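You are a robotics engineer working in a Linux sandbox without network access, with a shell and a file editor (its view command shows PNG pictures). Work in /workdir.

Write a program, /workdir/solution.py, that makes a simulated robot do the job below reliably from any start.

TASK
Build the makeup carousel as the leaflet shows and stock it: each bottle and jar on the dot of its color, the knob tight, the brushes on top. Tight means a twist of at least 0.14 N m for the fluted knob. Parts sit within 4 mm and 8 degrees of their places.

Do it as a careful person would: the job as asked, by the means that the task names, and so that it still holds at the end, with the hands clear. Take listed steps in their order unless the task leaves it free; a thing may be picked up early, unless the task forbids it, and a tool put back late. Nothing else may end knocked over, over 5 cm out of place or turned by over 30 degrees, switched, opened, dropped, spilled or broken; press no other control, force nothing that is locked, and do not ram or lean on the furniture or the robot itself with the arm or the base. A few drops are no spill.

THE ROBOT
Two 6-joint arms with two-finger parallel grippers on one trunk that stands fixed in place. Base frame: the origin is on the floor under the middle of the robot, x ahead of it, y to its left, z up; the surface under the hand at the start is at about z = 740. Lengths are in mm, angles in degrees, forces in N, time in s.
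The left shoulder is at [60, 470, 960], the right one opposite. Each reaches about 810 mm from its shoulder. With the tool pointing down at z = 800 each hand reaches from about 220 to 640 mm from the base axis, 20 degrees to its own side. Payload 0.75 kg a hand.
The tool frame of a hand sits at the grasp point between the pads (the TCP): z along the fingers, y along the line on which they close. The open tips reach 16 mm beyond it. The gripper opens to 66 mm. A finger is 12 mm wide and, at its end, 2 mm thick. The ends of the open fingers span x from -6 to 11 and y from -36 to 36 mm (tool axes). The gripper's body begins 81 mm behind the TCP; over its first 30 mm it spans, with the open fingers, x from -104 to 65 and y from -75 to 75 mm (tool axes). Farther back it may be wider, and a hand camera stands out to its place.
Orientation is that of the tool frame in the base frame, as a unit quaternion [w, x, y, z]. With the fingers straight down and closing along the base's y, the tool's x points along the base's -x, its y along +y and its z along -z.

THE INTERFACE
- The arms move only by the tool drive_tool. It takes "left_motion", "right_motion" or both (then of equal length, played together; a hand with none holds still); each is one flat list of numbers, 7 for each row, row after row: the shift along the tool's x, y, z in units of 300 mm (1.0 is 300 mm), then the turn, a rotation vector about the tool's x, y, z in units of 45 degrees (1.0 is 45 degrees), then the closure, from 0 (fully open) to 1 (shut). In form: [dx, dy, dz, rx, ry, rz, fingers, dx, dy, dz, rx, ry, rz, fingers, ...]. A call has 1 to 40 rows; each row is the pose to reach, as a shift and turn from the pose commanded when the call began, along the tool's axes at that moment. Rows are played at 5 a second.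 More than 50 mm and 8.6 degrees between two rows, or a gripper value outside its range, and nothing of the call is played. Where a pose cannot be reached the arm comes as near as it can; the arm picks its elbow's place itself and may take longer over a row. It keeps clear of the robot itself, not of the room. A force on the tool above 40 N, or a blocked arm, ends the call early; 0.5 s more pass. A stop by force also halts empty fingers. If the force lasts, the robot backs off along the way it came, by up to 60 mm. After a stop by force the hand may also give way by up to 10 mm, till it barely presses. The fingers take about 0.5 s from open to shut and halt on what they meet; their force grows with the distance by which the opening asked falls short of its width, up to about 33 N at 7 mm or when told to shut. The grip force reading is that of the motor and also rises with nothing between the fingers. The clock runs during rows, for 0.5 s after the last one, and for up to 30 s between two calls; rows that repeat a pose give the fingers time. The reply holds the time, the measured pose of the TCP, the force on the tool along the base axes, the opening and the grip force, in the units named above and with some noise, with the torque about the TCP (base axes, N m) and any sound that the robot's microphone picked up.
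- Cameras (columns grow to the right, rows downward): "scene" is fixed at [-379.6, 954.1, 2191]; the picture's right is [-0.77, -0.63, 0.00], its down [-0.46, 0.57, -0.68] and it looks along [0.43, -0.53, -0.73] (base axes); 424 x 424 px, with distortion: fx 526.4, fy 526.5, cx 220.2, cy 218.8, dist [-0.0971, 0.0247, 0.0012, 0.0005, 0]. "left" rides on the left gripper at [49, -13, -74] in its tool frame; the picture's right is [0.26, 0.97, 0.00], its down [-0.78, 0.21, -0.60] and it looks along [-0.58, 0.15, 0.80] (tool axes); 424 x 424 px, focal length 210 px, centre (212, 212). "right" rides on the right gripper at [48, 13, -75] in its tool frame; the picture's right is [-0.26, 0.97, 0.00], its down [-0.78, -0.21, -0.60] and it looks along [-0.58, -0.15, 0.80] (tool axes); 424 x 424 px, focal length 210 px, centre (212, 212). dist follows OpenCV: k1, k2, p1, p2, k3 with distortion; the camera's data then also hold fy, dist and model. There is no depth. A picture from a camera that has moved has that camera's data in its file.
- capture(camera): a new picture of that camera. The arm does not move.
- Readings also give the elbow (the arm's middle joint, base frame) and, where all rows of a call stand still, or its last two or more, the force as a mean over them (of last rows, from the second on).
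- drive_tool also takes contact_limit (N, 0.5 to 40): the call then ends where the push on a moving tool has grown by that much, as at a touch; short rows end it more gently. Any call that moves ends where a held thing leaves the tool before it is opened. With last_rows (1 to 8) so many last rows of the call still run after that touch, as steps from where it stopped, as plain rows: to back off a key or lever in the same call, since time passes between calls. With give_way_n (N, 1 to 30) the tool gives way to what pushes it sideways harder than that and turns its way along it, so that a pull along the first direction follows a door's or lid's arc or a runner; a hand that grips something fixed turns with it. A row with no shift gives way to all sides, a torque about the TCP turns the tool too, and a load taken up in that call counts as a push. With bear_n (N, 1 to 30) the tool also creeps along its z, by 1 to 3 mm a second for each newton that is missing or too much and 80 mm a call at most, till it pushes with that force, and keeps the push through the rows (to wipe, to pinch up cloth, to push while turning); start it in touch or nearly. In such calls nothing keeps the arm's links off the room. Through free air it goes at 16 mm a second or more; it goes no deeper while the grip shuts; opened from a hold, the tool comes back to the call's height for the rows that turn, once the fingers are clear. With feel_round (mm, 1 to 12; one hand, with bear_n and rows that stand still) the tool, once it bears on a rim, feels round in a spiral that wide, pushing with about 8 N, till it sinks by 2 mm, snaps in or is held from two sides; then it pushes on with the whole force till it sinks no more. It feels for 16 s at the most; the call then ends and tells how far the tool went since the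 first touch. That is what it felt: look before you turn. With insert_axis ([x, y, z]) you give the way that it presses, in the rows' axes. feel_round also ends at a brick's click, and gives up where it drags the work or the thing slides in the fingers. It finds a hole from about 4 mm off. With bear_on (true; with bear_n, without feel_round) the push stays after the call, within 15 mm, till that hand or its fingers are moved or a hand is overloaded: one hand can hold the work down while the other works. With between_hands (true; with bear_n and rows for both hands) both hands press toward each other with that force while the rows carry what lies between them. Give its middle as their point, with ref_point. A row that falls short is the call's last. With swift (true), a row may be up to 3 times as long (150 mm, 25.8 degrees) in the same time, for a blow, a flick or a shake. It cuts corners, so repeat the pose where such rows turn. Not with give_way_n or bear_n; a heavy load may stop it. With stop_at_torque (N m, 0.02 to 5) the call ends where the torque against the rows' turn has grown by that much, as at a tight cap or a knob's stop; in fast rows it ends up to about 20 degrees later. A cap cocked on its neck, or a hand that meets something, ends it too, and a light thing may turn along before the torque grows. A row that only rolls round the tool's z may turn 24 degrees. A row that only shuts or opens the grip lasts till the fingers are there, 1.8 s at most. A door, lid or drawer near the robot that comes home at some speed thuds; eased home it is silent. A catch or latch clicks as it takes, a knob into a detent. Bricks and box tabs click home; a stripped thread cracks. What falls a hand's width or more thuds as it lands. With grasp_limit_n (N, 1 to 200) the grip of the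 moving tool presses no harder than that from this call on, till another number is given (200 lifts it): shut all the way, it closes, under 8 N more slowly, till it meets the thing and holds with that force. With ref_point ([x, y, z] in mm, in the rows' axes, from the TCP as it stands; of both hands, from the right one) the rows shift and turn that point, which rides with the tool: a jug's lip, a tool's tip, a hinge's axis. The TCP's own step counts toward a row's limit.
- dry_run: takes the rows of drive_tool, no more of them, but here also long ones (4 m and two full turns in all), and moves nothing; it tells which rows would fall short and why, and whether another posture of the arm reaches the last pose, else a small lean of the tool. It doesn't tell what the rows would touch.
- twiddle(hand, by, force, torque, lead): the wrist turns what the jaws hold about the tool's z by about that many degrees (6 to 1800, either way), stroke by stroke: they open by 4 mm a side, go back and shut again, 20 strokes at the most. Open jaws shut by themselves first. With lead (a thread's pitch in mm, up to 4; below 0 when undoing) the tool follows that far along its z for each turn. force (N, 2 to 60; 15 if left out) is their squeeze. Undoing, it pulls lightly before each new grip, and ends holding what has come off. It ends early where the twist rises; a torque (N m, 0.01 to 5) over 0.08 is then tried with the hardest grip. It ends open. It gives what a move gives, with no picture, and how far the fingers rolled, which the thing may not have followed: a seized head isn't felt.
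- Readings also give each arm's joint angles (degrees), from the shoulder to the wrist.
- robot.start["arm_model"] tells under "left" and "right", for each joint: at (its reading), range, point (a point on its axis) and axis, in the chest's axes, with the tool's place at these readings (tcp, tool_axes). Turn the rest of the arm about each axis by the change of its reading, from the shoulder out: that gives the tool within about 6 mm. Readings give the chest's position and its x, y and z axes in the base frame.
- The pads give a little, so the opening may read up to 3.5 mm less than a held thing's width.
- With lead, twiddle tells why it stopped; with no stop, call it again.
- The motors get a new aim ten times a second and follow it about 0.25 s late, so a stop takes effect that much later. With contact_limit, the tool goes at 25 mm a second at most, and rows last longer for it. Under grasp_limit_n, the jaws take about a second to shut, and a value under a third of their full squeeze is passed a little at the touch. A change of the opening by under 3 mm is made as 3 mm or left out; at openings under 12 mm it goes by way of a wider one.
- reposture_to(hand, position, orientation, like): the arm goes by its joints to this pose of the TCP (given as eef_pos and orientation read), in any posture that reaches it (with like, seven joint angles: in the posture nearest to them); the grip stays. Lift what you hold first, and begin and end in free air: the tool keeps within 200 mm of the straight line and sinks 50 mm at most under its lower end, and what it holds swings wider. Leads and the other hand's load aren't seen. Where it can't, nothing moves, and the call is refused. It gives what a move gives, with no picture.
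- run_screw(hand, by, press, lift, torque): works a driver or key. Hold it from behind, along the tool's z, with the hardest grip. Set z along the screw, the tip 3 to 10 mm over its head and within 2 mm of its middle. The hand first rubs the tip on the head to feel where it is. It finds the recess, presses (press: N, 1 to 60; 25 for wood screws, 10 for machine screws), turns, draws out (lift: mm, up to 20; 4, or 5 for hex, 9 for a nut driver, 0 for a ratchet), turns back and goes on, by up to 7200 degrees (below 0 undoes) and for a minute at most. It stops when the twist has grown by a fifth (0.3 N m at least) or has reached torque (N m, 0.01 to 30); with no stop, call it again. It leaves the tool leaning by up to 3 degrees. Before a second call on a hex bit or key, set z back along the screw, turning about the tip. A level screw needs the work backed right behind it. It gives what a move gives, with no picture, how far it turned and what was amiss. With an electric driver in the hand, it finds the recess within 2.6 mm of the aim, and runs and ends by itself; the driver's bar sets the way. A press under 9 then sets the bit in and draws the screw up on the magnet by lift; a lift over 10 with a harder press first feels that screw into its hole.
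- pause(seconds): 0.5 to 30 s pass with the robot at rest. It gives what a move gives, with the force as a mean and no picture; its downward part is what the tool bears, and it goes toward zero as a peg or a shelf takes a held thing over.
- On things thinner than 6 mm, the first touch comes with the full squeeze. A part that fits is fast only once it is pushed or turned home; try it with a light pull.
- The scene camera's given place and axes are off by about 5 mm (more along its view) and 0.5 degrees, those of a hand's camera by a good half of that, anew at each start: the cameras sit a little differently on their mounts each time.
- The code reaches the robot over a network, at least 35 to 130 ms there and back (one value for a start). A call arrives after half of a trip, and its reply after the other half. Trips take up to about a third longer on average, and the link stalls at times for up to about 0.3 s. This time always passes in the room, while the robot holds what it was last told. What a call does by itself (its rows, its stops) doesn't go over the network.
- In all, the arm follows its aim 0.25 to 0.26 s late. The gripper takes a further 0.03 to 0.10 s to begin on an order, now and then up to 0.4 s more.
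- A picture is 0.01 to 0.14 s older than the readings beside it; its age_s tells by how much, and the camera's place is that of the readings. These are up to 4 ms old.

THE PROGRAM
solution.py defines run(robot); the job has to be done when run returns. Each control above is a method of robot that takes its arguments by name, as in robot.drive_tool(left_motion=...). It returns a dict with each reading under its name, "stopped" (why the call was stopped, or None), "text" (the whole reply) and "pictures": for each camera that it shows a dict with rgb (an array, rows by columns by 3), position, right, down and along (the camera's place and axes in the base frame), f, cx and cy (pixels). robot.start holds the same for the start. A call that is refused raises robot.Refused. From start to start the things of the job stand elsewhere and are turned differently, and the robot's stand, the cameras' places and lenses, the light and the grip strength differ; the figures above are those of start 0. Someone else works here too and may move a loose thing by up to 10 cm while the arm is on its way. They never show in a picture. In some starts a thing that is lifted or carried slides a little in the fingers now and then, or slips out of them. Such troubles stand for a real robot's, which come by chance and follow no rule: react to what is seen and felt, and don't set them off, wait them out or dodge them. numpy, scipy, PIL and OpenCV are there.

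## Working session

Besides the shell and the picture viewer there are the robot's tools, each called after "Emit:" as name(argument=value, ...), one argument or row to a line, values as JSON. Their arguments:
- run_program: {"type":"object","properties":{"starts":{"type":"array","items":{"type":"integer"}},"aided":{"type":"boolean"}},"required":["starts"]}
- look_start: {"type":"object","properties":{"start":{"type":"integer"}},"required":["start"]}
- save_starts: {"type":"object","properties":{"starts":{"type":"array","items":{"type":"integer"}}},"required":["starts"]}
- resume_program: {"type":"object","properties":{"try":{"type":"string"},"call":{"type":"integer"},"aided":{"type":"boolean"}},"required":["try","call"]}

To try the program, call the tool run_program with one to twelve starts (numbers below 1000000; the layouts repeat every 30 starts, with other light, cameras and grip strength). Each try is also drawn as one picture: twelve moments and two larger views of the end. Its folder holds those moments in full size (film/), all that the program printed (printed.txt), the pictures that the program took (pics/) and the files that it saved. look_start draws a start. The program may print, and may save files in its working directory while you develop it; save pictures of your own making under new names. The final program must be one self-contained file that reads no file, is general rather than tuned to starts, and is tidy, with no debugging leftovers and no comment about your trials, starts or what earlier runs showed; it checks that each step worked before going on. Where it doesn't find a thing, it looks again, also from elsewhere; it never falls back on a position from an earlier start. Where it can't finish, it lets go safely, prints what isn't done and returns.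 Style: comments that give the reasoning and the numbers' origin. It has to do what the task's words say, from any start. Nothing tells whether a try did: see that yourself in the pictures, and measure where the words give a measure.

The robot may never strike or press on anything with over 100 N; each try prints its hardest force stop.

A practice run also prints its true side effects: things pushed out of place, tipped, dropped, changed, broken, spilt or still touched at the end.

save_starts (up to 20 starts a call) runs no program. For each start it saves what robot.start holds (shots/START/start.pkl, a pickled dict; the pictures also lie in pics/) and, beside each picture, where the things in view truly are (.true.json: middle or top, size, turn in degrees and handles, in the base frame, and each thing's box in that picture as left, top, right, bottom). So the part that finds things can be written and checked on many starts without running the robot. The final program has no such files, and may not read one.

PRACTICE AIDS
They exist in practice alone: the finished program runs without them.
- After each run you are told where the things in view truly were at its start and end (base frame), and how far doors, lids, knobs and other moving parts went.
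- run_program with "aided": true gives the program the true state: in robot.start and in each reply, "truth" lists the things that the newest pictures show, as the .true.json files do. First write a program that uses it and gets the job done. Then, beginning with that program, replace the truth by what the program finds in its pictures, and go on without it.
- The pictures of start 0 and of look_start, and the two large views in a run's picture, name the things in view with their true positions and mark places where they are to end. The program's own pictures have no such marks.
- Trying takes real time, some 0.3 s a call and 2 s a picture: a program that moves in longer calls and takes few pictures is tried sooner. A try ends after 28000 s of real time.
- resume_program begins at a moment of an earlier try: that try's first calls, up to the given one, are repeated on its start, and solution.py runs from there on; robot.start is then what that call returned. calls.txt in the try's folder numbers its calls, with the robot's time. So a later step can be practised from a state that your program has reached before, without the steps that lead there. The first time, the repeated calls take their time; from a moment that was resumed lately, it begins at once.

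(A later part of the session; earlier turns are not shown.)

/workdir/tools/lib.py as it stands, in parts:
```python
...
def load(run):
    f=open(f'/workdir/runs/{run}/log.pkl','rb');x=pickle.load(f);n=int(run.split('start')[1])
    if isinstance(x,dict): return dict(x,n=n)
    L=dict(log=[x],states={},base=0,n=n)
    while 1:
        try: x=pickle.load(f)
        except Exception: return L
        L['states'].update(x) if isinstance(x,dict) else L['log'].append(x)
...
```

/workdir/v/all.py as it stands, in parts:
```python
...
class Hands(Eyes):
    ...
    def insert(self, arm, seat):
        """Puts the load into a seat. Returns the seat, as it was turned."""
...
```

```bash
cd /workdir; cat src/i_world.py; sed -n 1,400p src/j_plan.py
```

```text
# ------------------------------------------------------------------------- the world model

class Thing:
    """A part and where it is: on the table, on another thing, or in a hand (its parent)."""

    def __init__(self, kind, T, parent=None):
        self.kind, self.name = kind, kind.name
        self.seat = None   # where it has been built in
        self.home = None   # for a part that cannot stand by itself: where it can be put back
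        self.put(T, parent)

    def put(self, T, parent=None):
        self.parent = parent
        self.local = T if parent is None else inverse(parent.T) @ T

    def slide(self, T):
        """Moves it toward a pose as far as it goes by sliding and turning on what it rests on."""
        level = unturned(self.T)
        d = offset(self.T @ level, T @ level)
        self.put(shifted(spun(self.T, d[5]), (*d[:2], 0)), self.parent)

    @property
    def T(self):
        return self.local if self.parent is None else self.parent.T @ self.local

    @property
    def spot(self):
        return self.T[:2, 3]

    @property
    def lies(self):
        return lean_of(self.T) > 45

    @property
    def ball(self):
        """The middle and the radius of a ball that holds it."""
        return carry(self.T, UP * self.kind.height / 2), np.hypot(self.kind.radius, self.kind.height / 2)

    def depth(self, T):
        """How far the fingertips of a tool at T reach below its top."""
        return carry(self.T, self.kind.balls[:, :3])[:, 2].max() - carry(T, PAD)[2] + 9


class Seat(collections.namedtuple("Seat", "host local period entry guide play", defaults=(0, 0.0, None, 1.3))):
    """A place where a part is to go: its pose on a host (None for the table), after what turn the
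    part fits again (0: any), how far above the seat it first touches, the thing to aim by, and
    from how far aside the part still finds its way in."""

    @property
    def T(self):
        return self.local if self.host is None else self.host.T @ self.local

    @property
    def inside(self):
        """Below this height, the part is past the chamfers, which are up to 5 mm deep."""
        return self.entry - min(6.5, self.entry / 2)

    def turned(self, degrees):
        return self._replace(local=spun(self.local, degrees))


class Table:
    """Where the table top is bare, as two pictures at least show, and where something tall stands."""
    CELL = 5.0
    CORNER = np.array([100.0, -850.0])

    def __init__(self, pictures, things):
        cells = np.moveaxis(np.mgrid[:170, :340], 0, -1) * self.CELL + self.CORNER
        votes = np.zeros(cells.shape[:2], int)
        for p in pictures:
            points = carry(inverse(p.camera), np.insert(cells, 2, TABLE_Z, axis=-1))
            pixels = p.project(points)
            shown = p.shows(pixels) & (points[..., 2] > 50)
            u, v = np.moveaxis(np.rint(pixels).astype(int) * shown[..., None], -1, 0)
            votes += shown & (likeness(p.tints[v, u], "table") > 0.5)
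        known = np.any([np.linalg.norm(cells - t.spot, axis=-1) < t.kind.radius + 12 for t in things], 0)
        speck = np.ones((3, 3), np.uint8)
        other = cv2.morphologyEx((~known & (votes < 2)).astype(np.uint8), cv2.MORPH_OPEN, speck)
        # Toward the robot the table just ends. Elsewhere the leaflet or a wall stands in the way.
        tall = (~known & (votes < 1) & ((cells[..., 0] > 480) | (cells[..., 1] < -560))).astype(np.uint8)
        tall = cv2.morphologyEx(tall, cv2.MORPH_OPEN, np.ones((7, 7), np.uint8))
        self.bare, self.open = (cv2.distanceTransform(1 - m, cv2.DIST_L2, 5) * self.CELL for m in (other, tall))

    def read(self, layer, points):
        i = np.clip(np.rint((points[..., :2] - self.CORNER) / self.CELL).astype(int), 0, np.array(layer.shape) - 1)
        return layer[i[..., 0], i[..., 1]]

    def room(self, spots):
        """How far the table reaches round each spot."""
        return self.read(self.bare, spots)

    def distance(self, points):
        """How far points are from the leaflet (270 high), the walls and the robot's own stand."""
        x, y, z = points.T
        standing = np.where(y < -560, self.read(self.open, points), np.maximum(self.read(self.open, points), z - 1020))
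        plate = np.maximum(x - 172, z - 835)
        bases = np.maximum(np.hypot(x - 60, np.abs(y) - 470) - 80, z - 1020)
        return np.minimum.reduce([standing, plate, bases])


class World:
    """All that is known of the things on the table."""

    def __init__(self):
        self.things = []
        self.table = None

    def loose(self):
        return [t for t in self.things if t.parent is None]

    def clearance(self, balls, apart=(), enough=30.0):
        """The least distance between balls and anything but the table top and the things apart."""
        least = min(enough, (self.table.distance(balls[:, :3]) - balls[:, 3]).min())
        for thing in self.things:
            if thing not in apart:
                middle, radius = thing.ball
                near = balls[np.linalg.norm(balls[:, :3] - middle, axis=1) - balls[:, 3] < radius + least]
                if len(near):
                    gaps = thing.kind.shape.distance(carry(inverse(thing.T), near[:, :3])) - near[:, 3]
                    least = min(least, gaps.min())
        return least

    def one(self, kind):
        return self.all(kind)[0]

    def all(self, kind):
        return [t for t in self.things if t.kind is kind]

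    def shape(self, thing):
        """What a thing is looked for by. The rack is mostly hidden by its dividers, so they count too."""
        if thing.kind is EMPTY_RACK:
            return rack_shape([t.local for t in self.things if t.parent is thing])
        return thing.kind.shape

    def in_the_way(self, thing, camera):
        """The shapes, with their poses in the camera's frame, that may hide some of a thing."""
        def cone(t):
            middle, radius = t.ball
            ray = middle - camera[:3, 3]
            return unit(ray), np.arcsin(min(1.0, radius / norm(ray)))

        (way, width), back = cone(thing), inverse(camera)
        return [(t.kind.shape, back @ t.T) for t in self.things
                if t is not thing and not (t.parent is thing and thing.kind is EMPTY_RACK)
                and np.arccos(np.clip(cone(t)[0] @ way, -1, 1)) < cone(t)[1] + width]

    def best_views(self, thing, pictures):
        weights = [thing.kind.colour_score(p, thing.spot[None], 2)[1][0] for p in pictures]
        return [pictures[i] for i in np.argsort(weights)[::-1] if weights[i] > 0.1]

    def find_turn(self, thing, pictures, turns, span, pivot=None):
        """Gives a thing the one of some turns at which its edges best agree with the pictures."""
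        poses = [spun(thing.T, by, pivot) for by in turns]
        if pictures and len(poses) > 1:
            shape = self.shape(thing)
            scores = [[score for score, _ in p.search(shape, inverse(p.camera) @ poses, span)] for p in pictures]
            thing.put(poses[np.sum(scores, 0).argmax()], thing.parent)

    def sight(self, thing, picture, span, spreads=(6, 6, 6, 2, 2, 5)):
        """Fits a thing to a picture, up to span pixels from where it is expected. The spreads of
        its pose hold in the base's axes."""
        shape, others = self.shape(thing), self.in_the_way(thing, picture.camera)
        expected = inverse(picture.camera) @ thing.T
        (_, start), = picture.search(shape, [expected], span, others)
        return picture.fit(shape, expected, firmness(spreads, unturned(thing.T)), others, start=start)

    def sight_among(self, thing, picture, poses, span, prior):
        """The best fit of a thing near any of many poses."""
        shape, others = thing.kind.shape, self.in_the_way(thing, picture.camera)
        poses = inverse(picture.camera) @ poses
        results = picture.search(shape, poses, span, others)
        best = np.argsort([-score for score, _ in results])[:6]
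        return max((picture.fit(shape, poses[i], prior, others, start=results[i][1]) for i in best), key=evidence)

    def locate(self, thing, pictures, may_lie=False):
        """Puts a thing where the pictures show one on the table. Returns whether they do."""
        kind, before, offers = thing.kind, thing.T, []
        taken = [(t.spot, t.kind.radius) for t in self.things
                 if thing not in (t, t.parent) and t.T[2, 3] < TABLE_Z + 30]
        ways = [(kind, [np.eye(4)])] + ([TOPPLED[kind]] if may_lie and kind in TOPPLED else [])
        ways += [(RACK, [np.eye(4)])] * (kind is EMPTY_RACK)
        for finder, rests in ways:
            turns = np.arange(0, max(kind.period, 1) if finder is kind else 360, min(6, 300 / kind.radius))
            spots = finder.likely_spots(pictures, taken, 5, before[:2, 3])
            for (score, spot), rest in itertools.product(spots, rests):
                if score > max(0.25, 0.6 * spots[0][0]):
                    thing.put(upright(*spot, TABLE_Z) @ rest)
                    views = self.best_views(thing, pictures)[:3]
                    self.find_turn(thing, views[:2], turns, finder.doubt, (*spot, 0))
                    fits = [self.sight(thing, p, finder.doubt) for p in views]
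                    if fits and may_lie:
                        thing.slide(views[0].camera @ fits[0].T)
                    offers.append((score * np.mean([fit.match for fit in fits] or [0]) ** 2, thing.T))
        merit, T = max(offers, key=lambda offer: offer[0], default=(0, None))
        thing.put(T if merit > 0.2 else before)
        return merit > 0.2

    def search(self, kinds, pictures):
        """Starts anew, with a thing of each kind that the pictures show. Returns the kinds that they don't."""
        earlier, self.things, missing = {t.kind: t.T for t in self.things}, [], []
        for kind in kinds:
            thing = Thing(kind, earlier.get(kind, np.eye(4)))
            if self.locate(thing, pictures):
                self.things.append(thing)
            else:
                missing.append(kind)
        return missing

    def dot_colours(self, pictures):
        """The tint of the dot in each of the turntable's pockets."""
        turntable, tints = self.one(TURNTABLE), []
        for at, _ in POCKETS:
            points, seen = np.c_[polygon(6, at), np.full(24, FLOOR + 0.5)], []
            for p in pictures:
                T = inverse(p.camera) @ turntable.T
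                pixels = p.project(carry(T, points))
                shown = p.shows(pixels) & (carry(T, points)[:, 2] > 30)
                for shape, where in [(TURNTABLE.shape, T), *self.in_the_way(turntable, p.camera)]:
                    shown &= shape.cast(carry(inverse(where) @ T, points), inverse(where)[:3, 3], -0.4)[0] < 0
                u, v = np.rint(pixels[shown]).astype(int).T
                seen += list(p.tints[v, u])
            tints.append(np.median(seen, 0) if seen else None)
        return tints

    def refine(self, pictures, own_fingers):
        """Fits the calibrations and the places of the things to the edges in all pictures."""
        views = {t: self.best_views(t, pictures) for t in self.things}
        for rough in (True, False):
            sightings = [Sighting(p.calibration, p.q, t, self.sight(t, p, t.kind.doubt if rough else 1))
                         for t in views for p in views[t]]
            places = {t: t.T for t in self.things}
            misses = adjust(own_fingers + [s for s in sightings if s.fit.match > 0.55], places)
            for thing, T in places.items():
                thing.put(upright(*T[:2, 3], TABLE_Z, yaw_of(T)))
        return misses

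    def unpack_rack(self):
        """From now on, the dividers are things of their own."""
        rack = self.one(RACK)
        rack.kind = EMPTY_RACK
        for slot in RACK_SLOTS:
            self.things.append(Thing(DIVIDER, rack.T @ slot, rack))
            self.things[-1].home = Seat(rack, slot, 180, 16, rack)


# ------------------------------------------------------------------------------- planning

TRAVEL_Z = TABLE_Z + 145   # over the tallest loose thing, wherever someone may have put it
BRACE_GAP = 18
TILTS = (0, 10, 20, 28, 36, 44, 50, 53, 56, -12, -24)
REST_TILTS = (40, 50, 60, 75, 90)   # for a part that lies; from its axis, like TILTS

# A way to move a thing: the arm, the tool's pose in the thing's frame, and how far the fingers
# open to take it.
Plan = collections.namedtuple("Plan", "cost arm grasp opening")


def leaning(position, yaw, tilt):
    """A tool that points down, and tilt degrees toward yaw. Its camera is on the opposite side."""
    return pose(position, turn(2, yaw) @ turn(1, -tilt) @ POINTING_DOWN)


def facing(point, yaw, tilt, distance):
    """A leaning tool whose camera sees a point from some distance, a little short of the fingertips."""
    return leaning(point, yaw, tilt) @ pose(np.array([0.33, 0, -0.94]) * distance + (-48, 0, 75))


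def turns(period):
    return range(0, 360, period or 15)


def moved_balls(T, balls):
    return np.c_[carry(T, balls[:, :3]), balls[:, 3]]


def room_between(these, those):
    """The least distance between two sets of balls, in space or in a plane."""
    return (np.linalg.norm(these[:, None, :-1] - those[:, :-1], axis=-1) - these[:, -1:] - those[:, -1]).min()


def within_reach(side, T):
    """The pose T, drawn toward the shoulder as far as the arm needs."""
    wrist = T[:3, 3] - T[:3, 2] * HAND - SHOULDER[side]
    excess = norm(wrist[:2]) - np.sqrt(max(590 ** 2 - wrist[2] ** 2, 0))
    return shifted(T, -max(excess, 0) * unit(wrist * (1, 1, 0)))


class Planner:
    """Chooses grasps and ways that the arms can reach and that touch nothing."""

    def __init__(self, world, arms):
        self.world, self.arms = world, arms
        self.keep_clear = []   # discs (spot, radius) on which nothing is to be parked

    def nearer_arm(self, spot):
        return min(self.arms, key=lambda arm: norm(spot - SHOULDER[arm.side][:2]))

    def clearance(self, arm, q, gap, apart=(), load=None):
        """The room round an arm in a posture, and round its load (kind, pose in the tool's frame).
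        apart lists the things and arms that don't count."""
        balls = arm.balls(q, gap)
        # The fingertips may come close to the table top; the rest of the hand may not.
        body = balls[balls[:, 3] > 0]
        least = min((body[:, 2] - body[:, 3]).min() - TABLE_Z, balls[:, 2].min() - TABLE_Z + 10)
        if load:
            balls = np.vstack([balls, moved_balls(arm.calibration.tool(q) @ load[1], load[0].balls)])
        for other in self.arms:
            if other is not arm and other not in apart:
                least = min(least, room_between(balls, other.balls(other.q, other.gap)) - 10)
        return min(least, self.world.clearance(balls, apart))

    def posture_cost(self, arm, T, lift, mass):
        """How awkward it is for an arm to come straight down to T from lift mm above."""
        postures = [arm.calibration.reading_for(raised(T, by)) for by in (0, lift)]
        cost = sum(strain(q) for q in postures)
        return cost if cost < np.inf and gravity_load(arm.side, postures[0], mass)[1] < SHOULDER_LIMIT else np.inf

    def crowding(self, arm, T, gap, apart):
        """How close the hand comes to other things on its way down to T, as a cost."""
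        room = min(self.clearance(arm, arm.reading_for(raised(T, by)), gap, [*apart, *self.arms]) for by in (3, 18, 35))
        return np.inf if room < 2.5 else 3 * max(0, 1 - room / 14) ** 2

    def lift_over(self, seat):
        return max(TRAVEL_Z - seat.T[2, 3], seat.entry + 25, 35)

    def grasps(self, arm, thing):
        """The tool's poses, in a thing's frame, in which an arm might hold it: (cost, pose)."""
        grip = thing.kind.grip
        if thing.lies:
            # The tool slants toward the thing's foot, so that it can also hold it upright.
            down = heading(-thing.T[2, :2])
            for tilt, way in itertools.product(REST_TILTS, (1, -1)):
                yield 0.0, leaning(grip.points[0], down + 90 - 90 * way, tilt * way) @ pose(-PAD)
            return
        for point, yaw, tilt in itertools.product(grip.points, turns(grip.period), TILTS):
            if not grip.period:   # one of the turns is to point straight away from the shoulder
                yaw += heading(carry(thing.T, point)[:2] - SHOULDER[arm.side][:2]) - yaw_of(thing.T)
            # A tool that leans backward hides the seat from its camera. A deep grip is the safer.
            cost = (tilt / (40 if tilt > 0 else 18)) ** 2 + 2 * (tilt > 45) + 0.1 * (point[2] - grip.points[0][2])
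            # At the very end of the reach, the fingers' last millimetres have to do.
            yield cost, leaning(point, yaw, tilt) @ pose(-PAD - UP * 4 * (tilt > 45))

    def plan(self, thing, seat, lift=None):
        """The cheapest way to take a thing to a seat, or None. With lift, it only rises so far."""
        width, options, known = thing.kind.grip.width, [], {}
        opening = min(OPEN, width + (13 if thing.kind is DIVIDER else 22))

        def cached(function, arm, T, *more):
            key = (function, arm, *np.round(T[:3].ravel(), 2), more[0])
            if key not in known:
                known[key] = function(arm, T, *more)
            return known[key]

        for arm in self.arms:
            for cost, grasp in self.grasps(arm, thing):
                T = thing.T @ grasp
                cost += self.posture_cost(arm, T, lift or max(TRAVEL_Z - thing.T[2, 3], 35), thing.kind.mass)
                if thing.kind is FOOT:   # it is best pushed with a pad, not dragged by their friction
                    cost += 1.5 - 1.5 * abs(T[:2, 1] @ unit(seat.T[:2, 3] - thing.spot))
                if cost < np.inf:
                    for end in (seat.turned(by).T @ grasp for by in turns(seat.period)):
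                        total = cost + 1.5 * cached(self.posture_cost, arm, end, lift or self.lift_over(seat), thing.kind.mass)
                        if total < np.inf:
                            options.append((Plan(total, arm, grasp, opening), T, end))
        best = None
        for plan, T, end in sorted(options, key=lambda option: option[0].cost):
            if best and plan.cost >= best.cost:
                break
            cost = plan.cost + cached(self.crowding, plan.arm, T, opening, [thing])
            if cost < (best.cost if best else np.inf):
                cost += cached(self.crowding, plan.arm, end, width + 9, [thing])
                if cost < (best.cost if best else np.inf):
                    best = plan._replace(cost=cost)
        return best

    def best_turn(self, arm, seat, lift=None):
        """The seat, turned so that the arm best brings what it holds there; None if it can't."""
        thing, offers = arm.held, []
        for by in turns(seat.period):
            turned = seat.turned(by)
            T = turned.T @ inverse(thing.local)
            cost = 1.5 * self.posture_cost(arm, T, lift or self.lift_over(seat), arm.mass)
            if cost < np.inf:
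                offers.append((cost + self.crowding(arm, T, thing.kind.grip.width + 9, [thing]), turned))
        cost, turned = min(offers, key=lambda offer: offer[0], default=(np.inf, None))
        return turned if cost < np.inf else None

    def viewpoint(self, arm, point, distance, turned):
        """A pose from which an arm's camera sees a point from above, some distance away. The hand
        is turned by about so many degrees from pointing away from its shoulder."""
        outward, offers = heading(point[:2] - SHOULDER[arm.side][:2]), []
        for yaw, tilt, farther in itertools.product(range(-180, 180, 30), (-20, -5, 10, 25), (0, 50)):
            T = facing(point, yaw, tilt, distance + farther)
            T = raised(T, max(0, TRAVEL_Z + 20 - T[2, 3]))
            cost = (wrap(yaw - turned - outward) / 60) ** 2 + (tilt / 30) ** 2 + farther / 25
            offers.append((cost + strain(arm.calibration.reading_for(T)), T))
        for cost, T in sorted(offers, key=lambda offer: offer[0]):
            if cost < np.inf and self.clearance(arm, arm.reading_for(T), OPEN, self.arms) > 15:
                return T
        return within_reach(arm.side, leaning((*point[:2], TRAVEL_Z + 110), outward, 30))

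    def lookout(self, helper, arm, seat):
        """A pose from which a helper sees the face of the divider that an arm holds over a seat, all
        the way down, or None."""
        swept = np.vstack([arm.balls(arm.reading_for(raised(arm.T, -by)), arm.gap) for by in (0, 60, 120)])
        point, offers = carry(seat.T, (-10, 0, 105)), []
        for yaw, tilt, distance in itertools.product(turns(0), (20, 35, 50), (230, 280, 330)):
            T, edge_on = facing(point, yaw, tilt, distance), np.cos(np.radians(yaw - yaw_of(seat.T))) ** 2
            if edge_on < 0.7:
                cost = 3 * edge_on + ((tilt - 35) / 20) ** 2 + distance / 80
                offers.append((cost + strain(helper.calibration.reading_for(T)), T))
        for cost, T in sorted(offers, key=lambda offer: offer[0]):
            if cost < np.inf:
                q = helper.reading_for(T)
                if self.clearance(helper, q, OPEN) > 25 and room_between(helper.balls(q, OPEN), swept) > 35:
                    return T
        return None

    def brace(self, arm):
        """How an arm can pinch the outer end of a divider, clear of a hand that turns the knob:
        the divider and the tool's pose in its frame."""
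        def profile(balls):
            return np.c_[np.linalg.norm(balls[:, :2], axis=1), balls[:, 2:]]

        on_knob = raised(self.world.one(DECK).T, DECK_FLOOR + 29) @ leaning((0, 0, 0), 0, 0) @ pose(-PAD)
        swept, offers = hand_balls(arm.side, 40), []
        for divider, tilt in itertools.product(self.world.all(DIVIDER), range(10, 55, 5)):
            grasp = leaning((36, 0, 42), 0, -tilt) @ pose(-PAD)
            postures = [arm.calibration.reading_for(divider.T @ grasp @ pose((0, 0, -back))) for back in (0, 35, 70)]
            cost = sum(strain(q) for q in postures)
            if cost < np.inf:
                room = min(self.clearance(arm, q, BRACE_GAP, [divider, *self.arms]) for q in postures)
                balls = moved_balls(inverse(on_knob), arm.balls(postures[0], BRACE_GAP))
                spare = room_between(profile(balls), profile(swept))
                if room > 3 and spare > 8:
                    offers.append((cost + 10 / room + 30 / spare, divider, grasp))
        if not offers:
            raise Trouble("the %s hand cannot hold the carousel" % arm.side)
        return min(offers, key=lambda offer: offer[0])[1:]

    def route(self, arm, goal):
        """Readings that take an arm, with what it holds, up, over everything and down to a pose."""
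        load = arm.held and (arm.held.kind, arm.held.local)
        lowest = hand_balls(arm.side, round(arm.gap))
        lowest = np.vstack([lowest, moved_balls(load[1], load[0].balls)]) if load else lowest

        def room(q):
            return self.clearance(arm, q, arm.gap, [arm.held], load)

        def over(T, height):
            balls = moved_balls(T, lowest)
            return within_reach(arm.side, raised(T, max(0, height - (balls[:, 2] - balls[:, 3]).min())))

        offers = []
        for height, inward in itertools.product(TRAVEL_Z + np.array([0, 30, 60, 95, 130]), (0, 60, 120)):
            a, b = over(arm.T, height), over(goal, height)
            across = swing(arm.reading_for(a), arm.reading_for(b))
            if inward:   # a swing bulges away from the shoulder; this draws its middle in
                middle = arm.calibration.tool((across[0] + across[-1]) / 2)
                drawn = shifted(middle, inward * unit((SHOULDER[arm.side] - middle[:3, 3]) * (1, 1, 0)))
                drawn = arm.calibration.reading_for(drawn)
                if strain(drawn) == np.inf:
                    continue
                bend = np.sin(np.pi * eased(len(across)))
                across = list(across + np.outer(bend, drawn - (across[0] + across[-1]) / 2))
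            readings = across
            if norm(offset(arm.T, a)) > 4:
                readings = arm.straight(arm.T, a, 30) + readings
            if norm(offset(b, goal)) > 0.1:
                readings = readings + arm.straight(b, goal, 30)
            between = [(p + q) / 2 for p, q in zip(across, across[1:])]
            offers.append((min(room(q) for q in across + between), readings))
            if offers[-1][0] > 14:
                break
        least, readings = max(offers, key=lambda offer: offer[0])
        if least < 4:
            raise Trouble("no free way for the %s arm" % arm.side)
        return readings

    def parking(self, thing, mover, taker):
        """Seats on the bare table, the best first, that one arm reaches and another reaches with ease."""
        spots = np.mgrid[220:660:15.0, -640:640:15.0].reshape(2, -1).T
        discs = [(t.spot, t.kind.radius) for t in self.world.loose() if t is not thing] + self.keep_clear
        room = np.min([np.linalg.norm(spots - at, axis=1) - radius for at, radius in discs], 0)
        room = np.minimum(room, self.world.table.room(spots) + 15) - thing.kind.radius
        spots, room = spots[room > 28], room[room > 28]
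        costs = np.maximum(0, 1 - room / 70) * 3 + np.linalg.norm(spots - thing.spot, axis=1) / 400
        for arm, far in ((mover, 620), (taker, 530)):
            reach = np.linalg.norm(spots - SHOULDER[arm.side][:2], axis=1)
            costs += (np.maximum(0, reach - far) ** 2 + np.maximum(0, 280 - reach) ** 2) / 45 ** 2
        seats = []
        for spot in spots[np.argsort(costs)]:
            if all(norm(spot - seat.T[:2, 3]) > 40 for seat in seats) and len(seats) < 10:
                seats.append(Seat(None, upright(*spot, TABLE_Z)))
        return seats

    def stowage(self, thing, seat=None):
        """A plan and a parking place for a thing, or None. With a seat, an arm has to be able to
        take it on from there to that."""
        mover, here, parent = self.nearer_arm(thing.spot), thing.T, thing.parent
        for taker in self.arms[::-1] if seat else [mover]:
            for parking in self.parking(thing, mover, taker):
                plan = self.plan(thing, parking)
                thing.put(parking.T)
                onward = plan and (not seat or self.plan(thing, seat))
                thing.put(here, parent)
                if onward:
                    return plan, parking
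        if thing.lies:   # it is laid across the arm's way first, which makes it easy to stand up
            for parking in self.parking(thing, mover, mover):
                spot = parking.T[:2, 3]
                across = heading(spot - SHOULDER[mover.side][:2]) + 90 - heading(here[:2, 2])
                parking = Seat(None, shifted(spun(here, across), (*(spot - thing.spot), 0)), 180)
                plan = self.plan(thing, parking)
                if plan:
                    return plan, parking
        return None

    def site(self):
        """Where to build: a spot that both arms reach well and that few things have to leave.
        Returns it and these things, and keeps the foot's way there clear from now on."""
        foot, offers = self.world.one(FOOT), []
        for spot in [foot.spot, *np.mgrid[310:480:10.0, -160:100:10.0].reshape(2, -1).T]:
            left, right = (norm(spot - SHOULDER[side][:2]) for side in ("left", "right"))
            # The right arm sets most parts and needs to point straight down over the middle.
            cost = (max(0, right - 520) / 22) ** 2 + (max(0, left - 580) / 35) ** 2
            if spot[0] < 310 or right > 545 or cost > 25 or self.world.table.room(spot) < FOOT.radius - 5:
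                continue
            lane = np.linspace(foot.spot, spot, 12)
            blockers = []
            for t in self.world.loose():
                beside_lane = np.linalg.norm(lane - t.spot, axis=1).min() - t.kind.radius - FOOT.radius
                beside_rim = norm(spot - t.spot) - t.kind.radius - TURNTABLE.radius
                # The ring and the turntable are gone by the time the carousel is wide. The knob
                # and the brushes are taken from beside it when it is tall.
                needed = -np.inf if t.kind in (RING, TURNTABLE) else 45 if t.kind in (KNOB, BRUSH) else 22
                if t is not foot and (beside_lane < 8 + t.kind.height / 8 or beside_rim < needed):
                    blockers.append(t)
                    cost += {EMPTY_RACK: np.inf, TURNTABLE: 6, DECK: 3}.get(t.kind, 1)
            discs = [(at, FOOT.radius) for at in lane] + [(spot, TURNTABLE.radius + 25)]
            offers.append((cost + norm(spot - foot.spot) / 300, spot, discs, blockers))
        cost, *choice = min(offers, key=lambda offer: offer[0], default=(np.inf,))
        if cost == np.inf:
            raise Trouble("no room for the carousel within reach of both arms")
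        spot, self.keep_clear, blockers = choice
        return spot, blockers
```

```bash
cd /workdir; cat tools/lib.py; cat dev/spy.py; cat tools/build.py; ls dev tools; sed -n 1,75p src/h_find.py
```

```text
import sys,pickle,glob,time,json
sys.path.insert(0,'/workdir/tools')
from mont import mont
exec(compile(''.join(open(f).read() for f in sorted(glob.glob('/workdir/src/*.py'))),'/workdir/v/all.py','exec'))
open('/workdir/v/all.py','w').write(''.join(open(f).read() for f in sorted(glob.glob('/workdir/src/*.py'))))
np.set_printoptions(linewidth=200,suppress=True,precision=2)
def draw(p,items,size=620,box=None,gamma=.8):
    px=np.vstack([p.outline(m[s],T)[0] for sh,T in items for m,s in [p.visible(sh,T)]]+[np.zeros((0,2))])
    if box is None: c=(px.min(0)+px.max(0))/2;r=(px.max(0)-px.min(0)).max()/2+8
    else: c=np.array(box[:2],float);r=box[2]
    z=size/2/r;M=np.array([[z,0,size/2-z*c[0]],[0,z,size/2-z*c[1]]])
    im=cv2.warpAffine((255*(np.asarray(p.data['rgb'])[...,::-1]/255)**gamma).astype('u1'),M,(size,size),flags=cv2.INTER_CUBIC)
    for q in px: cv2.circle(im,tuple(np.rint((q*z+M[:,2])*16).astype(int)),14,(0,0,255),-1,cv2.LINE_AA,4)
    return im
def survey_pictures(L):
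    cal={s:Calibration(s) for s in SHOULDER};P=[];S0=[]
    for side in cal:
        S=[s for s in L["shots"] if s[0]==side];d=dict(S[0][3]["pictures"][side]);d["rgb"]=np.mean([s[3]["pictures"][side]["rgb"] for s in S],0)
        f=Picture(d,None,None).fit(fingers_shape(S[0][2]),inverse(camera_mount(side)),firmness(Calibration.SPREAD[12:]),reaches=(24,16,10,6,4,3,2,1.5,1.5))
        S0.append(Sighting(cal[side],S[0][1],None,f))
    adjust(S0,{})
    for side,q,gap,r in L["shots"]:
        p=Picture(r["pictures"][side],cal[side],q);p.cover_fingers(gap);P.append(p)
    return cal,P,S0
def load(run):
    f=open(f'/workdir/runs/{run}/log.pkl','rb');x=pickle.load(f);n=int(run.split('start')[1])
    if isinstance(x,dict): return dict(x,n=n)
    L=dict(log=[x],states={},base=0,n=n)
    while 1:
        try: x=pickle.load(f)
        except Exception: return L
        L['states'].update(x) if isinstance(x,dict) else L['log'].append(x)
def truth(L):
    out={}
    for n,kw,r in L['log']:
        for t in r.get('truth') or []: out[(t['name'],*t['centre'])]=t
    return list(out.values())
exec(open('/workdir/dev/spy.py').read())
def state(run,key): return load_state(load(run)['states'][key][1],None)
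def shots(run,h=None):
    """{call number: Picture} with the calibration of the run's last state"""
    L=load(run);h=h or load_state(list(L['states'].values())[-1][1],None);cal={a.side:a.calibration for a in h.arms};out={};last=L['log'][0][2]
    for i,(n,kw,r) in enumerate(L['log']):
        if n=='capture' and kw['camera']!='scene':
            s=kw['camera'];p=Picture(r['pictures'][s],cal[s],read_joints(s,last));p.gap=last[s+'_finger_gap'];p.cover_fingers(p.gap);out[i+L['base']]=p
        elif 'time' in r and 'left_eef_pos' in r: last=r
    return out
def bgr(p): return np.asarray(p.data['rgb'])[...,::-1].astype('u1').copy()
import pickle, time, io, os, sys
np.set_printoptions(linewidth=200,suppress=True,precision=2)
class Spy:
    def __init__(s,robot):
        s._r=robot;s.start=robot.start;s.Refused=robot.Refused;s.n=0;s.f=open('log.pkl','wb');s.put(('start',{},robot.start))
    def put(s,x): pickle.dump(x,s.f);s.f.flush()
    def __getattr__(s,name):
        f=getattr(s._r,name)
        def call(**kw):
            r=f(**kw);s.n+=1;s.put((name,kw,r));return r
        return call
def _kinds():
    return {('%s%d'%(k.name,k is EMPTY_RACK)):k for k in KIT+[DIVIDER,EMPTY_RACK]}
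def save_state(obj,robot):
    class P(pickle.Pickler):
        def persistent_id(s,o):
            if o is robot: return 'robot'
            if isinstance(o,Kind): return '%s%d'%(o.name,o is EMPTY_RACK)
            if isinstance(o,type) and globals().get(o.__name__) is o and o.__module__==Kind.__module__: return 'class '+o.__name__
    f=io.BytesIO();P(f).dump(obj);return f.getvalue()
def load_state(b,robot):
    class U(pickle.Unpickler):
        def persistent_load(s,k): return robot if k=='robot' else globals()[k[6:]] if k.startswith('class ') else _kinds()[k]
    return U(io.BytesIO(b)).load()
def harness(robot,body):
    import builtins,traceback,resource
    robot=Spy(robot);t0=time.time();count=collections.Counter();out=open('log.txt','w');said=[]
    def log(*a): builtins.print(robot.n,*a,file=out,flush=True)
    def say(*a): log('SAY',*a);said.append(' '.join(map(str,(robot.n,*a))))
    globals()['print']=say
    Eyes.log=lambda s,*a:log(*a)
    def mark(s,k):
        count[k]+=1;k+=str(count[k]);robot.put({k:(robot.n,save_state(s,robot))})
        log('MARK',k,round(time.time()-t0),round(time.process_time()),resource.getrusage(0).ru_maxrss//1000)
    Eyes.mark=mark
    def seen(s): robot.capture(camera='scene');s.mark('trouble')
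    Eyes.seen=seen
    try: body(robot)
    except Exception as e: log(traceback.format_exc());said.append('END %r %s'%(e,[f.name for f in traceback.extract_tb(e.__traceback__)][2:]))
    builtins.print(*[s[:160] for s in said[-7:]],sep='\n')
import sys,glob
src=''.join(open(f).read() for f in sorted(glob.glob('/workdir/src/*.py')))
for f in sys.argv[1:]: src+='\n\n'+open('/workdir/dev/spy.py').read()+'\n\n'+open(f'/workdir/dev/{f}.py').read()
open('/workdir/solution.py','w').write(src);compile(src,'solution.py','exec');print(len(src.splitlines()),'lines')
dev:
e1.py
e2.py
e3.py
e4.py
e5.py
e6.py
e7.py
e8.py
full.py
knob.py
spy.py
survey.py
sv.py

tools:
ba.py
base0.py
bench.py
build.py
c1.py
c2.py
c3.py
c4.py
c5.py
c6.py
c7.py
c8.py
cal16left.pkl
cal_008_start16.pkl
cal_008_start18.pkl
dry.py
ed.py
jumps.py
lib.py
m_cal.py
m_cp.py
m_err.py
m_err2.py
m_parts.py
m_parts2.py
m_tt.py
maps.py
mont.py
opt.py
p.py
rec.py
rs.py
shapefit.py
t1.py
t10.py
t11.py
t12.py
t13.py
t14.py
t2.py
t3.py
t4.py
t5.py
t6.py
t7.py
t8.py
t9.py
tt.pkl


# ------------------------------------------------------------------------ finding things

# Where the pads go on a part, how wide it is there, and the turns at which they lie flat on it
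# (a period as for parts). The fingertips reach 9 mm lower than these points.
Grip = collections.namedtuple("Grip", "points width period")


class Kind:
    """A sort of part. It looks the same after a turn by its period; 0 means that it is round.
    Its mass (kg) is what an arm has to bear, and its lead the point that enters its seat first."""

    def __init__(self, name, shape, radius, height, period=0, grip=None, mass=0.05, proxy=None, lead=(0, 0, 0)):
        self.name, self.shape, self.radius, self.height, self.period = name, shape, radius, height, period
        self.grip, self.mass, self.lead = grip, mass, lead
        self.proxy = proxy or shape   # what its colours are looked for with
        self.doubt = 12 if proxy else 4   # px by which the colours alone may misplace it

    def balls(self):
        """Points all over it, as balls without a radius."""
        points = self.shape.edges(np.array([1e4, 0, 0]))[:, :3]
        low = points * (1, 1, 0)
        points = np.vstack([points, low, low * 0.5])
        _, first = np.unique(np.rint(points / (4 + self.radius / 7)), axis=0, return_index=True)
        return np.c_[points[first], np.zeros(len(first))]

    @functools.cache
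    def pattern(self, slant):
        """Points on the part and on the table round it, with their paints and weights, for an eye
        that lies toward +x, slant degrees from straight above. They hold for any turn of the part."""
        R = turn(1, slant)
        middle = UP * self.height / 2
        eye = middle + R[:, 2] * 420
        half = 1.25 * np.hypot(self.radius, self.height / 2 * R[0, 2]) + 8
        u, v = np.meshgrid(*[np.linspace(-half, half, 41)] * 2)
        rays = middle + np.outer(u, R[:, 0]) + np.outer(v, R[:, 1]) - eye
        ground = eye - rays * (eye[2] / rays[:, 2:])
        names = np.array([str(paint) for paint, _, _ in self.proxy.solids] + ["ground"])
        casts = [self.proxy.cast(ground @ turn(2, yaw), eye @ turn(2, yaw)) for yaw in (0, 30, 60, 90)]
        seen = np.array([names[which] for which, _ in casts])
        paints = np.where((seen == seen[0]).all(0), seen[0], "None")
        away = cv2.distanceTransform((seen == "ground").all(0).reshape(u.shape).astype(np.uint8), cv2.DIST_L2, 3)
        away = away.ravel() * half / 20
        paints[(paints == "ground") & ((away < 3) | (away > 8 + half / 20))] = "None"
        points = ground + casts[0][1][:, None] * (eye - ground)
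        groups = {p: np.flatnonzero(paints == p) for p in sorted(set(paints) - {"None"})}
        shares = {p: np.sqrt(len(i)) for p, i in groups.items() if p != "ground"}
        shares["ground"] = 0.4 * sum(shares.values())
        pattern = []
        for paint, i in groups.items():
            share = shares[paint] / sum(shares.values())
            i = i[np.random.RandomState(0).permutation(len(i))[:int(4 + 60 * share)]]
            pattern.append((paint, points[i], share))
        return pattern

    def colour_score(self, picture, spots, thinning=1):
        """For each spot on the table: how much the picture looks as if the part stood there
        (0 to 1), and how much that view counts."""
        camera = picture.camera
        back = inverse(camera)
        feet = np.c_[spots, np.full(len(spots), TABLE_Z)]
        to_eye = camera[:3, 3] - feet - UP * self.height / 2
        distance = np.linalg.norm(to_eye, axis=1)
        slants = 10 * np.rint(np.degrees(np.arccos(to_eye[:, 2] / distance)) / 10).astype(int)
        middles = carry(back, feet + UP * self.height / 2)
        in_view = (middles[:, 2] > 30) & (np.abs(middles[:, :2]).max(1) < middles[:, 2] + self.radius)
        score, cover = np.zeros((2, len(spots)))
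        for slant in np.unique(slants[in_view & (slants <= 60)]):
            i = np.flatnonzero(in_view & (slants == slant))
            toward = unit(to_eye[i] * (1, 1, 0))
            axes = np.stack([toward, np.cross(UP, toward), toward * 0 + UP], 1) @ camera[:3, :3]
            for paint, points, share in self.pattern(int(slant)):
                pixels = picture.project(carry(back, feet[i])[:, None] + points[::thinning] @ axes)
```

```bash
cd /workdir; sed -n 75,200p src/h_find.py | grep -n "Kind(" ; for s in 12 24 1 34 9 15; do echo == $s; grep -E "SAY|MARK (column|divider|deck|knob|tight)" runs/033_start$s/log.txt | cut -c1-150; done
```

```text
54:FOOT = Kind("foot", foot_shape(), 75, 52, 0, Grip([(0, 0, 38)], 16, 0), 0.0)   # it is never lifted
55:RING = Kind("glide ring", ring_shape(), 28, 12, 0, Grip([(0, 0, 10.5)], 56, 0))
56:TURNTABLE = Kind("turntable", turntable_shape(), 113, 38, 360, Grip([(0, 0, 19)], 24, 90), 0.35)
57:JARS = [Kind(p + " jar", jar_shape(p), 20.4, 40, 0, Grip([(0, 0, 29)], 40.8, 0)) for p in ("yellow", "teal")]
58:LACQUERS = [Kind(p + " lacquer", lacquer_shape(p), 15, 74, 0, Grip([(0, 0, 56)], 16.2, 0)) for p in ("purple", "red")]
59:PERFUME = Kind("perfume", bottle_shape("blue", 45, 23.4, 56, "gold", 79), 26, 79, 180, Grip([(0, 0, 68)], 19, 0))
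60:FOUNDATIONS = [Kind(p + " foundation", bottle_shape(p, 27.3, 27.3, 59.4, "black", 83), 20, 83, 90,
62:COLUMN = Kind("column", column_shape(), 24, 122, 90, Grip([(0, 0, 82)], 46, 90), 0.1)
63:DIVIDER = Kind("divider", add_divider(Shape()), 44, 100, 360, Grip([(-16, 0, 80), (-20, 0, 88)], 4, 180), lead=(-44, 0, 0))
64:DECK = Kind("deck", deck_shape(), 70, 20, 90, Grip([(*at, 17.5) for at in CUPS], 30, 0), 0.12)
65:KNOB = Kind("knob", knob_shape(), 14.8, 37, 0, Grip([(0, 0, 26)], 29.6, 0))
66:BRUSH = Kind("brush", brush_shape(), 17.3, 70, 0, Grip([(0, 0, 57)], 34.8, 0))
67:RACK = Kind("rack", rack_shape(RACK_SLOTS), 70, 104, 180, proxy=rack_proxy())
68:EMPTY_RACK = Kind("rack", rack_shape(), 78, 20, 360, proxy=lump("rack", 52, 0, 20))
77:    patch = Kind(kind.name, kind.shape, height, 2 * height, proxy=lump(paint, 0.9 * height, 0, 1.8 * height))
== 12
539 SAY Try 1 with the brown foundation: the brown foundation does not go into its place.
606 MARK column1 1440 142 249
726 SAY The divider was put in its place, but cannot be made out there.
726 MARK divider1 1772 163 249
767 MARK divider2 1886 168 249
816 MARK divider3 2111 187 249
853 MARK divider4 2328 203 249
876 MARK deck1 2380 206 249
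899 MARK knob1 2433 207 249
1076 MARK tight1 3825 210 249
1210 SAY The carousel is built and stocked.
== 24
159 SAY Try 1 with the turntable: the turntable slipped out of the fingers.
415 MARK column1 775 48 258
462 MARK divider1 915 51 258
519 MARK divider2 1085 57 258
583 MARK divider3 1239 66 258
632 MARK divider4 1388 68 258
662 MARK deck1 1460 76 258
675 SAY Try 1 with the knob: the knob slipped out of the fingers.
704 MARK knob1 1530 78 258
902 MARK tight1 3100 81 258
922 SAY Try 1 with the brush: the brush sticks.
1052 SAY The carousel is built and stocked.
== 1
424 MARK column1 843 52 249
468 MARK divider1 1014 59 249
518 MARK divider2 1168 62 249
571 SAY Try 1 with the divider: the divider sticks.
631 SAY Try 2 with the divider: the divider sticks.
695 MARK divider3 1819 72 249
738 SAY Try 1 with the divider: the divider sticks.
778 MARK divider4 2340 107 249
862 MARK deck1 2556 112 249
897 MARK knob1 2640 114 249
1075 MARK tight1 4098 117 249
1212 SAY The carousel is built and stocked.
== 34
400 MARK column1 758 44 249
453 MARK divider1 923 51 249
495 MARK divider2 1081 56 249
542 SAY Try 1 with the divider: the divider sticks.
600 SAY Try 2 with the divider: the divider sticks.
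666 SAY Try 3 with the divider: the divider sticks.
701 SAY Try 4 with the divider: the divider sticks.
800 SAY Try 5 with the divider: the rack is not where it was.
809 SAY Try 6 with the divider: the divider cannot be set down the way it lies in the fingers.
930 SAY Try 7 with the divider: the divider sticks.
931 SAY Giving up: the divider would not go into its place.
1048 SAY Not done: the deck is not in its place; the brush is not in its place; the brush is not in its place; the brush is not in its place; the brus
== 9
405 MARK column1 792 46 249
445 SAY Try 1 with the divider: the divider sticks.
473 SAY Try 2 with the divider: the divider sticks.
535 SAY Try 3 with the divider: the divider sticks.
578 SAY Try 4 with the divider: the divider sticks.
638 SAY Try 5 with the divider: the rack is not where it was.
648 SAY Try 6 with the divider: the divider does not lie in the fingers as it should.
752 SAY Try 7 with the divider: the divider sticks.
753 SAY Giving up: the divider would not go into its place.
802 SAY Not done: the deck is not in its place; the brush is not in its place; the brush is not in its place; the brush is not in its place; the brush
== 15
340 SAY Try 1 with the tan foundation: the fingers missed the tan foundation.
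382 SAY Try 1 with the brown foundation: the fingers missed the brown foundation.
444 MARK column1 835 52 249
504 MARK divider1 1085 58 249
550 MARK divider2 1285 64 249
590 MARK divider3 1403 66 249
630 SAY Try 1 with the divider: the divider sticks.
728 SAY Try 2 with the divider: the divider sticks.
747 SAY Try 3 with the divider: the right arm was stopped.
748 SAY Try 4 with the divider: the divider cannot be set down the way it lies in the fingers.
753 SAY Try 5 with the divider: the right arm was stopped.
754 SAY Try 6 with the divider: the divider cannot be set down the way it lies in the fingers.
760 SAY Try 7 with the divider: the right arm was stopped.
761 SAY Giving up: the divider would not go into its place.
775 SAY Not done: the deck is not in its place; the brush is not in its place; the brush is not in its place; the brush is not in its place; the brush
```

```bash
cd /workdir; awk '/MARK column1/{f=1} /MARK divider2/{f=0} f' runs/033_start1/log.txt | cut -c1-150 | head -120
```

```text
424 MARK column1 843 52 249
424 plan divider right 2.8 0
429 spot rack [ 0.12 -0.23  0.43 -0.15] 0.95 0.43
431 spot rack [-0.05  0.21  0.69 -0.04] 0.95 0.4
436 grip 3.1 [-0.    0.12 -0.02 -0.34 -0.09  0.04]
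439 spot turntable [-1.08 -0.68 -0.03  0.06] 0.79 0.4
443 post [-0.24  0.64  0.49  0.16  0.04  0.21] 0.77 0.31
445 held left [ 0.93 -0.   -1.07  0.   -0.11 -0.  ] 0.91 0.5
445 held right [-0.    0.47  0.    0.19 -0.   -0.03] 0.78 0.39
445 spot turntable [-0.74 -0.95  0.08 -0.05] 0.74 0.4
452 held left [-1.06 -0.   -0.82  0.    0.07 -0.  ] 0.85 0.64
452 held right [-0.    0.07  0.   -0.09 -0.   -0.24] 0.95 0.39
452 rocked [ 0.45  0.86  0.21 -0.15  0.31 -0.01] 0.76 0.38
452 lie [-0.76  0.28 91.32 -0.73 -0.19  0.17] 0.3 [1.2, 2.3, 2.9]
453 lowered 82 [ 0.05  0.81 81.39  0.06 -0.13  0.41] [0.2, 0.8, 2.5]
454 lowered 71 [ 0.7  -0.05 71.08  0.09 -0.08  0.07] [1.6, 1.7, 3.9]
455 lowered 61 [ 0.07  0.14 61.5   0.1  -0.06  0.08] [1.6, 0.4, 3.6]
456 lowered 51 [-0.05  0.01 51.31  0.1   0.01  0.06] [0.2, 1.5, 3.8]
457 lowered 41 [-0.22  0.04 42.49  0.09 -0.09  0.1 ] [1.1, 0.4, 3.7]
458 lowered 32 [-0.16 -0.12 33.7   0.07 -0.13  0.09] [0.8, 1.3, 4.6]
459 lowered 24 [-0.18  0.07 24.72  0.08 -0.12  0.07] [-0.4, 1.4, 3.4]
460 lowered 15 [-0.27  0.11 15.37  0.12  0.01  0.11] [0.3, 1.8, 3.7]
461 lowered 5 [-0.28 -0.24  6.72  0.11  0.02  0.12] [0.9, 0.8, 4.5]
462 lowered -2 [-0.34 -0.05  0.95  0.14  0.08  0.11] [1.8, 2.2, 8.8]
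465 held left [ 0.36 -0.   -1.5   0.   -0.93 -0.  ] 0.64 0.43
465 slid? [ 0.69 -0.   -1.48  0.   -1.29 -0.  ] 0.69 0.42
465 held right [0.   0.21 0.   0.07 0.   0.04] 0.96 0.39
465 rocked [ 0.43  0.72  0.01 -0.26  0.34 -0.05] 0.7 0.27
465 lie [-1.63  0.15  3.07 -0.08  0.65  0.16] 0.4 [-2.5, -2.5, -0.4]
468 spot turntable [-0.16 -0.37  0.28  0.17] 0.72 0.18
468 after [-0.07  0.45  2.43  0.38  0.08  0.86] 0.81 0.42
468 MARK divider1 1014 59 249
468 plan divider right 3.1 10
474 spot rack [0.68 0.2  0.11 0.03] 0.94 0.52
476 spot rack [0.1  0.2  0.14 0.02] 0.95 0.5
480 grip 3.1 [ 0.77  0.61  0.14 -0.14  0.14 -0.28]
484 spot turntable [-0.27  1.39  0.02 -0.2 ] 0.7 0.25
487 post [ 1.9   0.09  0.36  0.04 -0.06  0.15] 0.77 0.31
489 held left [-1.36  0.    1.   -0.    0.35 -0.  ] 0.94 0.8
489 held right [ 0.   -0.13  0.   -0.14  0.   -0.47] 0.9 0.39
489 spot turntable [-0.    0.87  0.09 -0.24] 0.71 0.24
494 held left [ 0.32  0.   -0.84 -0.    0.26  0.  ] 0.88 0.8
494 held right [ 0.    0.11 -0.    0.46  0.    0.15] 0.87 0.4
494 rocked [-1.47  0.07  0.63 -1.74 -2.86  1.19] 0.75 0.23
494 lie [ -3.53   2.19 102.01  -1.46  -3.03  -1.4 ] 3.3 [9.7, 13.8, 8.8]
497 held left [-0.01  0.    0.74 -0.   -0.09 -0.  ] 0.91 0.66
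497 held right [ 0.   -0.01 -0.   -0.14  0.   -0.09] 0.89 0.4
497 spot turntable [ 0.52 -0.97  0.09  0.27] 0.69 0.23
503 held left [ 0.14  0.    0.28 -0.   -0.1   0.  ] 0.89 0.64
503 held right [-0.    0.   -0.   -0.26  0.    0.1 ] 0.89 0.37
503 rocked [-0.67 -0.07  0.26 -0.3  -0.78 -0.53] 0.72 0.23
503 lie [-1.08  0.82 89.93 -0.01 -0.85  0.26] 0.8 [-0.8, -0.9, 1.8]
504 lowered 80 [ 1.02 -0.64 79.49  0.1  -0.05 -0.31] [2.8, 2.4, 2.7]
505 lowered 69 [ 0.93 -0.94 67.49 -0.07 -0.18 -0.15] [-5.6, -8.8, -1.0]
506 lowered 57 [ 0.82  0.16 57.58  0.15 -0.13 -0.1 ] [1.1, 2.2, 3.6]
507 lowered 48 [ 0.42  0.13 48.55  0.17 -0.05 -0.36] [1.8, 1.6, 3.0]
508 lowered 39 [ 2.71 -0.49 39.45 -0.03 -0.58  0.04] [1.3, 2.2, 3.6]
509 lowered 29 [ 0.05  0.43 30.4   0.25  0.06 -0.24] [2.7, 2.2, 2.6]
510 lowered 20 [ 2.64 -0.2  20.88  0.13 -0.43 -0.21] [2.2, 1.3, 3.7]
511 lowered 11 [ 0.26 -1.12 10.1  -0.12  0.04 -0.24] [2.1, 1.9, 2.9]
512 lowered 0 [ 2.32 -0.84  0.79 -0.12 -0.45 -0.21] [1.1, 2.6, 3.2]
515 held left [ 0.11 -0.    0.08  0.    0.34 -0.  ] 0.77 0.4
515 held right [-0.    0.05  0.   -0.03 -0.    0.1 ] 0.92 0.04
515 rocked [-1.8  -0.23  0.59  0.13 -1.26 -2.19] 0.75 0.09
515 lie [ 0.33 -0.52  0.05 -0.04 -1.47  1.89] 1.3 [-3.9, -6.2, -1.0]
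518 spot turntable [-0.43 -1.47  0.   -0.66] 0.76 0.22
518 after [ 0.37  0.37  2.9   0.64 -0.32  1.32] 0.84 0.41
```

```bash
cd /workdir; cp -r src v/src_033; cat > v/d1.py <<'E'
import sys;sys.path.insert(0,'/workdir/tools')
from lib import *
for s in (12,24,1):
    L=load(f'033_start{s}')
    last={}
    for n,kw,r in L['log']:
        t=r.get('truth') or []
        d=[x for x in t if 'divider' in x['name'] and 'holder' not in x['name']]
        c=[x for x in t if 'column' in x['name'] or 'knob' in x['name']]
        if len(d)==4 and c: last=(d,c)
    d,c=last
    print(s,[ (x['name'],x['centre']) for x in c])
    for x in d: print('  ',x['name'],np.round(np.hypot(*(np.array(x['centre'][:2])-c[0]['centre'][:2])),1),x['centre'],x.get('size'),x.get('turn'))
E
python3 v/d1.py; ls runs/033_start1 | head; sed -n 128,150p src/h_find.py
```

```text
12 [('grooved column', [321.0, -11.0, 832.0])]
   divider 60.9 [276.0, 30.0, 821.0] [88.0, 4.0, 100.0] None
   divider 60.9 [280.0, -56.0, 821.0] [88.0, 4.0, 100.0] None
   divider 61.6 [362.0, 35.0, 821.0] [88.0, 4.0, 100.0] None
   divider 60.9 [366.0, -52.0, 821.0] [88.0, 4.0, 100.0] None
24 [('grooved column', [380.0, -49.0, 832.0])]
   divider 62.6 [437.0, -75.0, 821.0] [88.0, 4.0, 100.0] None
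   divider 59.5 [326.0, -24.0, 821.0] [88.0, 4.0, 100.0] None
   divider 60.8 [406.0, 6.0, 821.0] [88.0, 4.0, 100.0] None
   divider 61.7 [354.0, -105.0, 821.0] [88.0, 4.0, 100.0] None
1 [('grooved column', [360.0, -24.0, 832.0])]
   divider 61.0 [379.0, 34.0, 821.0] [88.0, 4.0, 100.0] None
   divider 62.3 [340.0, -83.0, 821.0] [88.0, 4.0, 100.0] None
   divider 62.0 [301.0, -5.0, 821.0] [88.0, 4.0, 100.0] None
   divider 61.4 [418.0, -44.0, 821.0] [88.0, 4.0, 100.0] None
calls.txt
film
film.png
log.pkl
log.txt
pics
printed.txt
solution.py
FOOT = Kind("foot", foot_shape(), 75, 52, 0, Grip([(0, 0, 38)], 16, 0), 0.0)   # it is never lifted
RING = Kind("glide ring", ring_shape(), 28, 12, 0, Grip([(0, 0, 10.5)], 56, 0))
TURNTABLE = Kind("turntable", turntable_shape(), 113, 38, 360, Grip([(0, 0, 19)], 24, 90), 0.35)
JARS = [Kind(p + " jar", jar_shape(p), 20.4, 40, 0, Grip([(0, 0, 29)], 40.8, 0)) for p in ("yellow", "teal")]
LACQUERS = [Kind(p + " lacquer", lacquer_shape(p), 15, 74, 0, Grip([(0, 0, 56)], 16.2, 0)) for p in ("purple", "red")]
PERFUME = Kind("perfume", bottle_shape("blue", 45, 23.4, 56, "gold", 79), 26, 79, 180, Grip([(0, 0, 68)], 19, 0))
FOUNDATIONS = [Kind(p + " foundation", bottle_shape(p, 27.3, 27.3, 59.4, "black", 83), 20, 83, 90,
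                    Grip([(0, 0, 72)], 19, 0)) for p in ("tan", "brown")]
COLUMN = Kind("column", column_shape(), 24, 122, 90, Grip([(0, 0, 82)], 46, 90), 0.1)
DIVIDER = Kind("divider", add_divider(Shape()), 44, 100, 360, Grip([(-16, 0, 80), (-20, 0, 88)], 4, 180), lead=(-44, 0, 0))
DECK = Kind("deck", deck_shape(), 70, 20, 90, Grip([(*at, 17.5) for at in CUPS], 30, 0), 0.12)
KNOB = Kind("knob", knob_shape(), 14.8, 37, 0, Grip([(0, 0, 26)], 29.6, 0))
BRUSH = Kind("brush", brush_shape(), 17.3, 70, 0, Grip([(0, 0, 57)], 34.8, 0))
RACK = Kind("rack", rack_shape(RACK_SLOTS), 70, 104, 180, proxy=rack_proxy())
EMPTY_RACK = Kind("rack", rack_shape(), 78, 20, 360, proxy=lump("rack", 52, 0, 20))
# In the order of the search: a thing that has the colours of another comes after it.
KIT = [TURNTABLE, FOOT, DECK, RACK, PERFUME, *LACQUERS, *JARS, *FOUNDATIONS, *[BRUSH] * 4, RING, COLUMN, KNOB]


def toppled(kind, paint, middle, height, rolls=(0,), slope=0):
    """How a part lies once it has fallen over. It is looked for by the paint that it has round the
    point middle mm up its axis; that point is then height mm above the table. Returns a kind that
    stands for this patch of paint, and the part's poses in that kind's frame."""
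```

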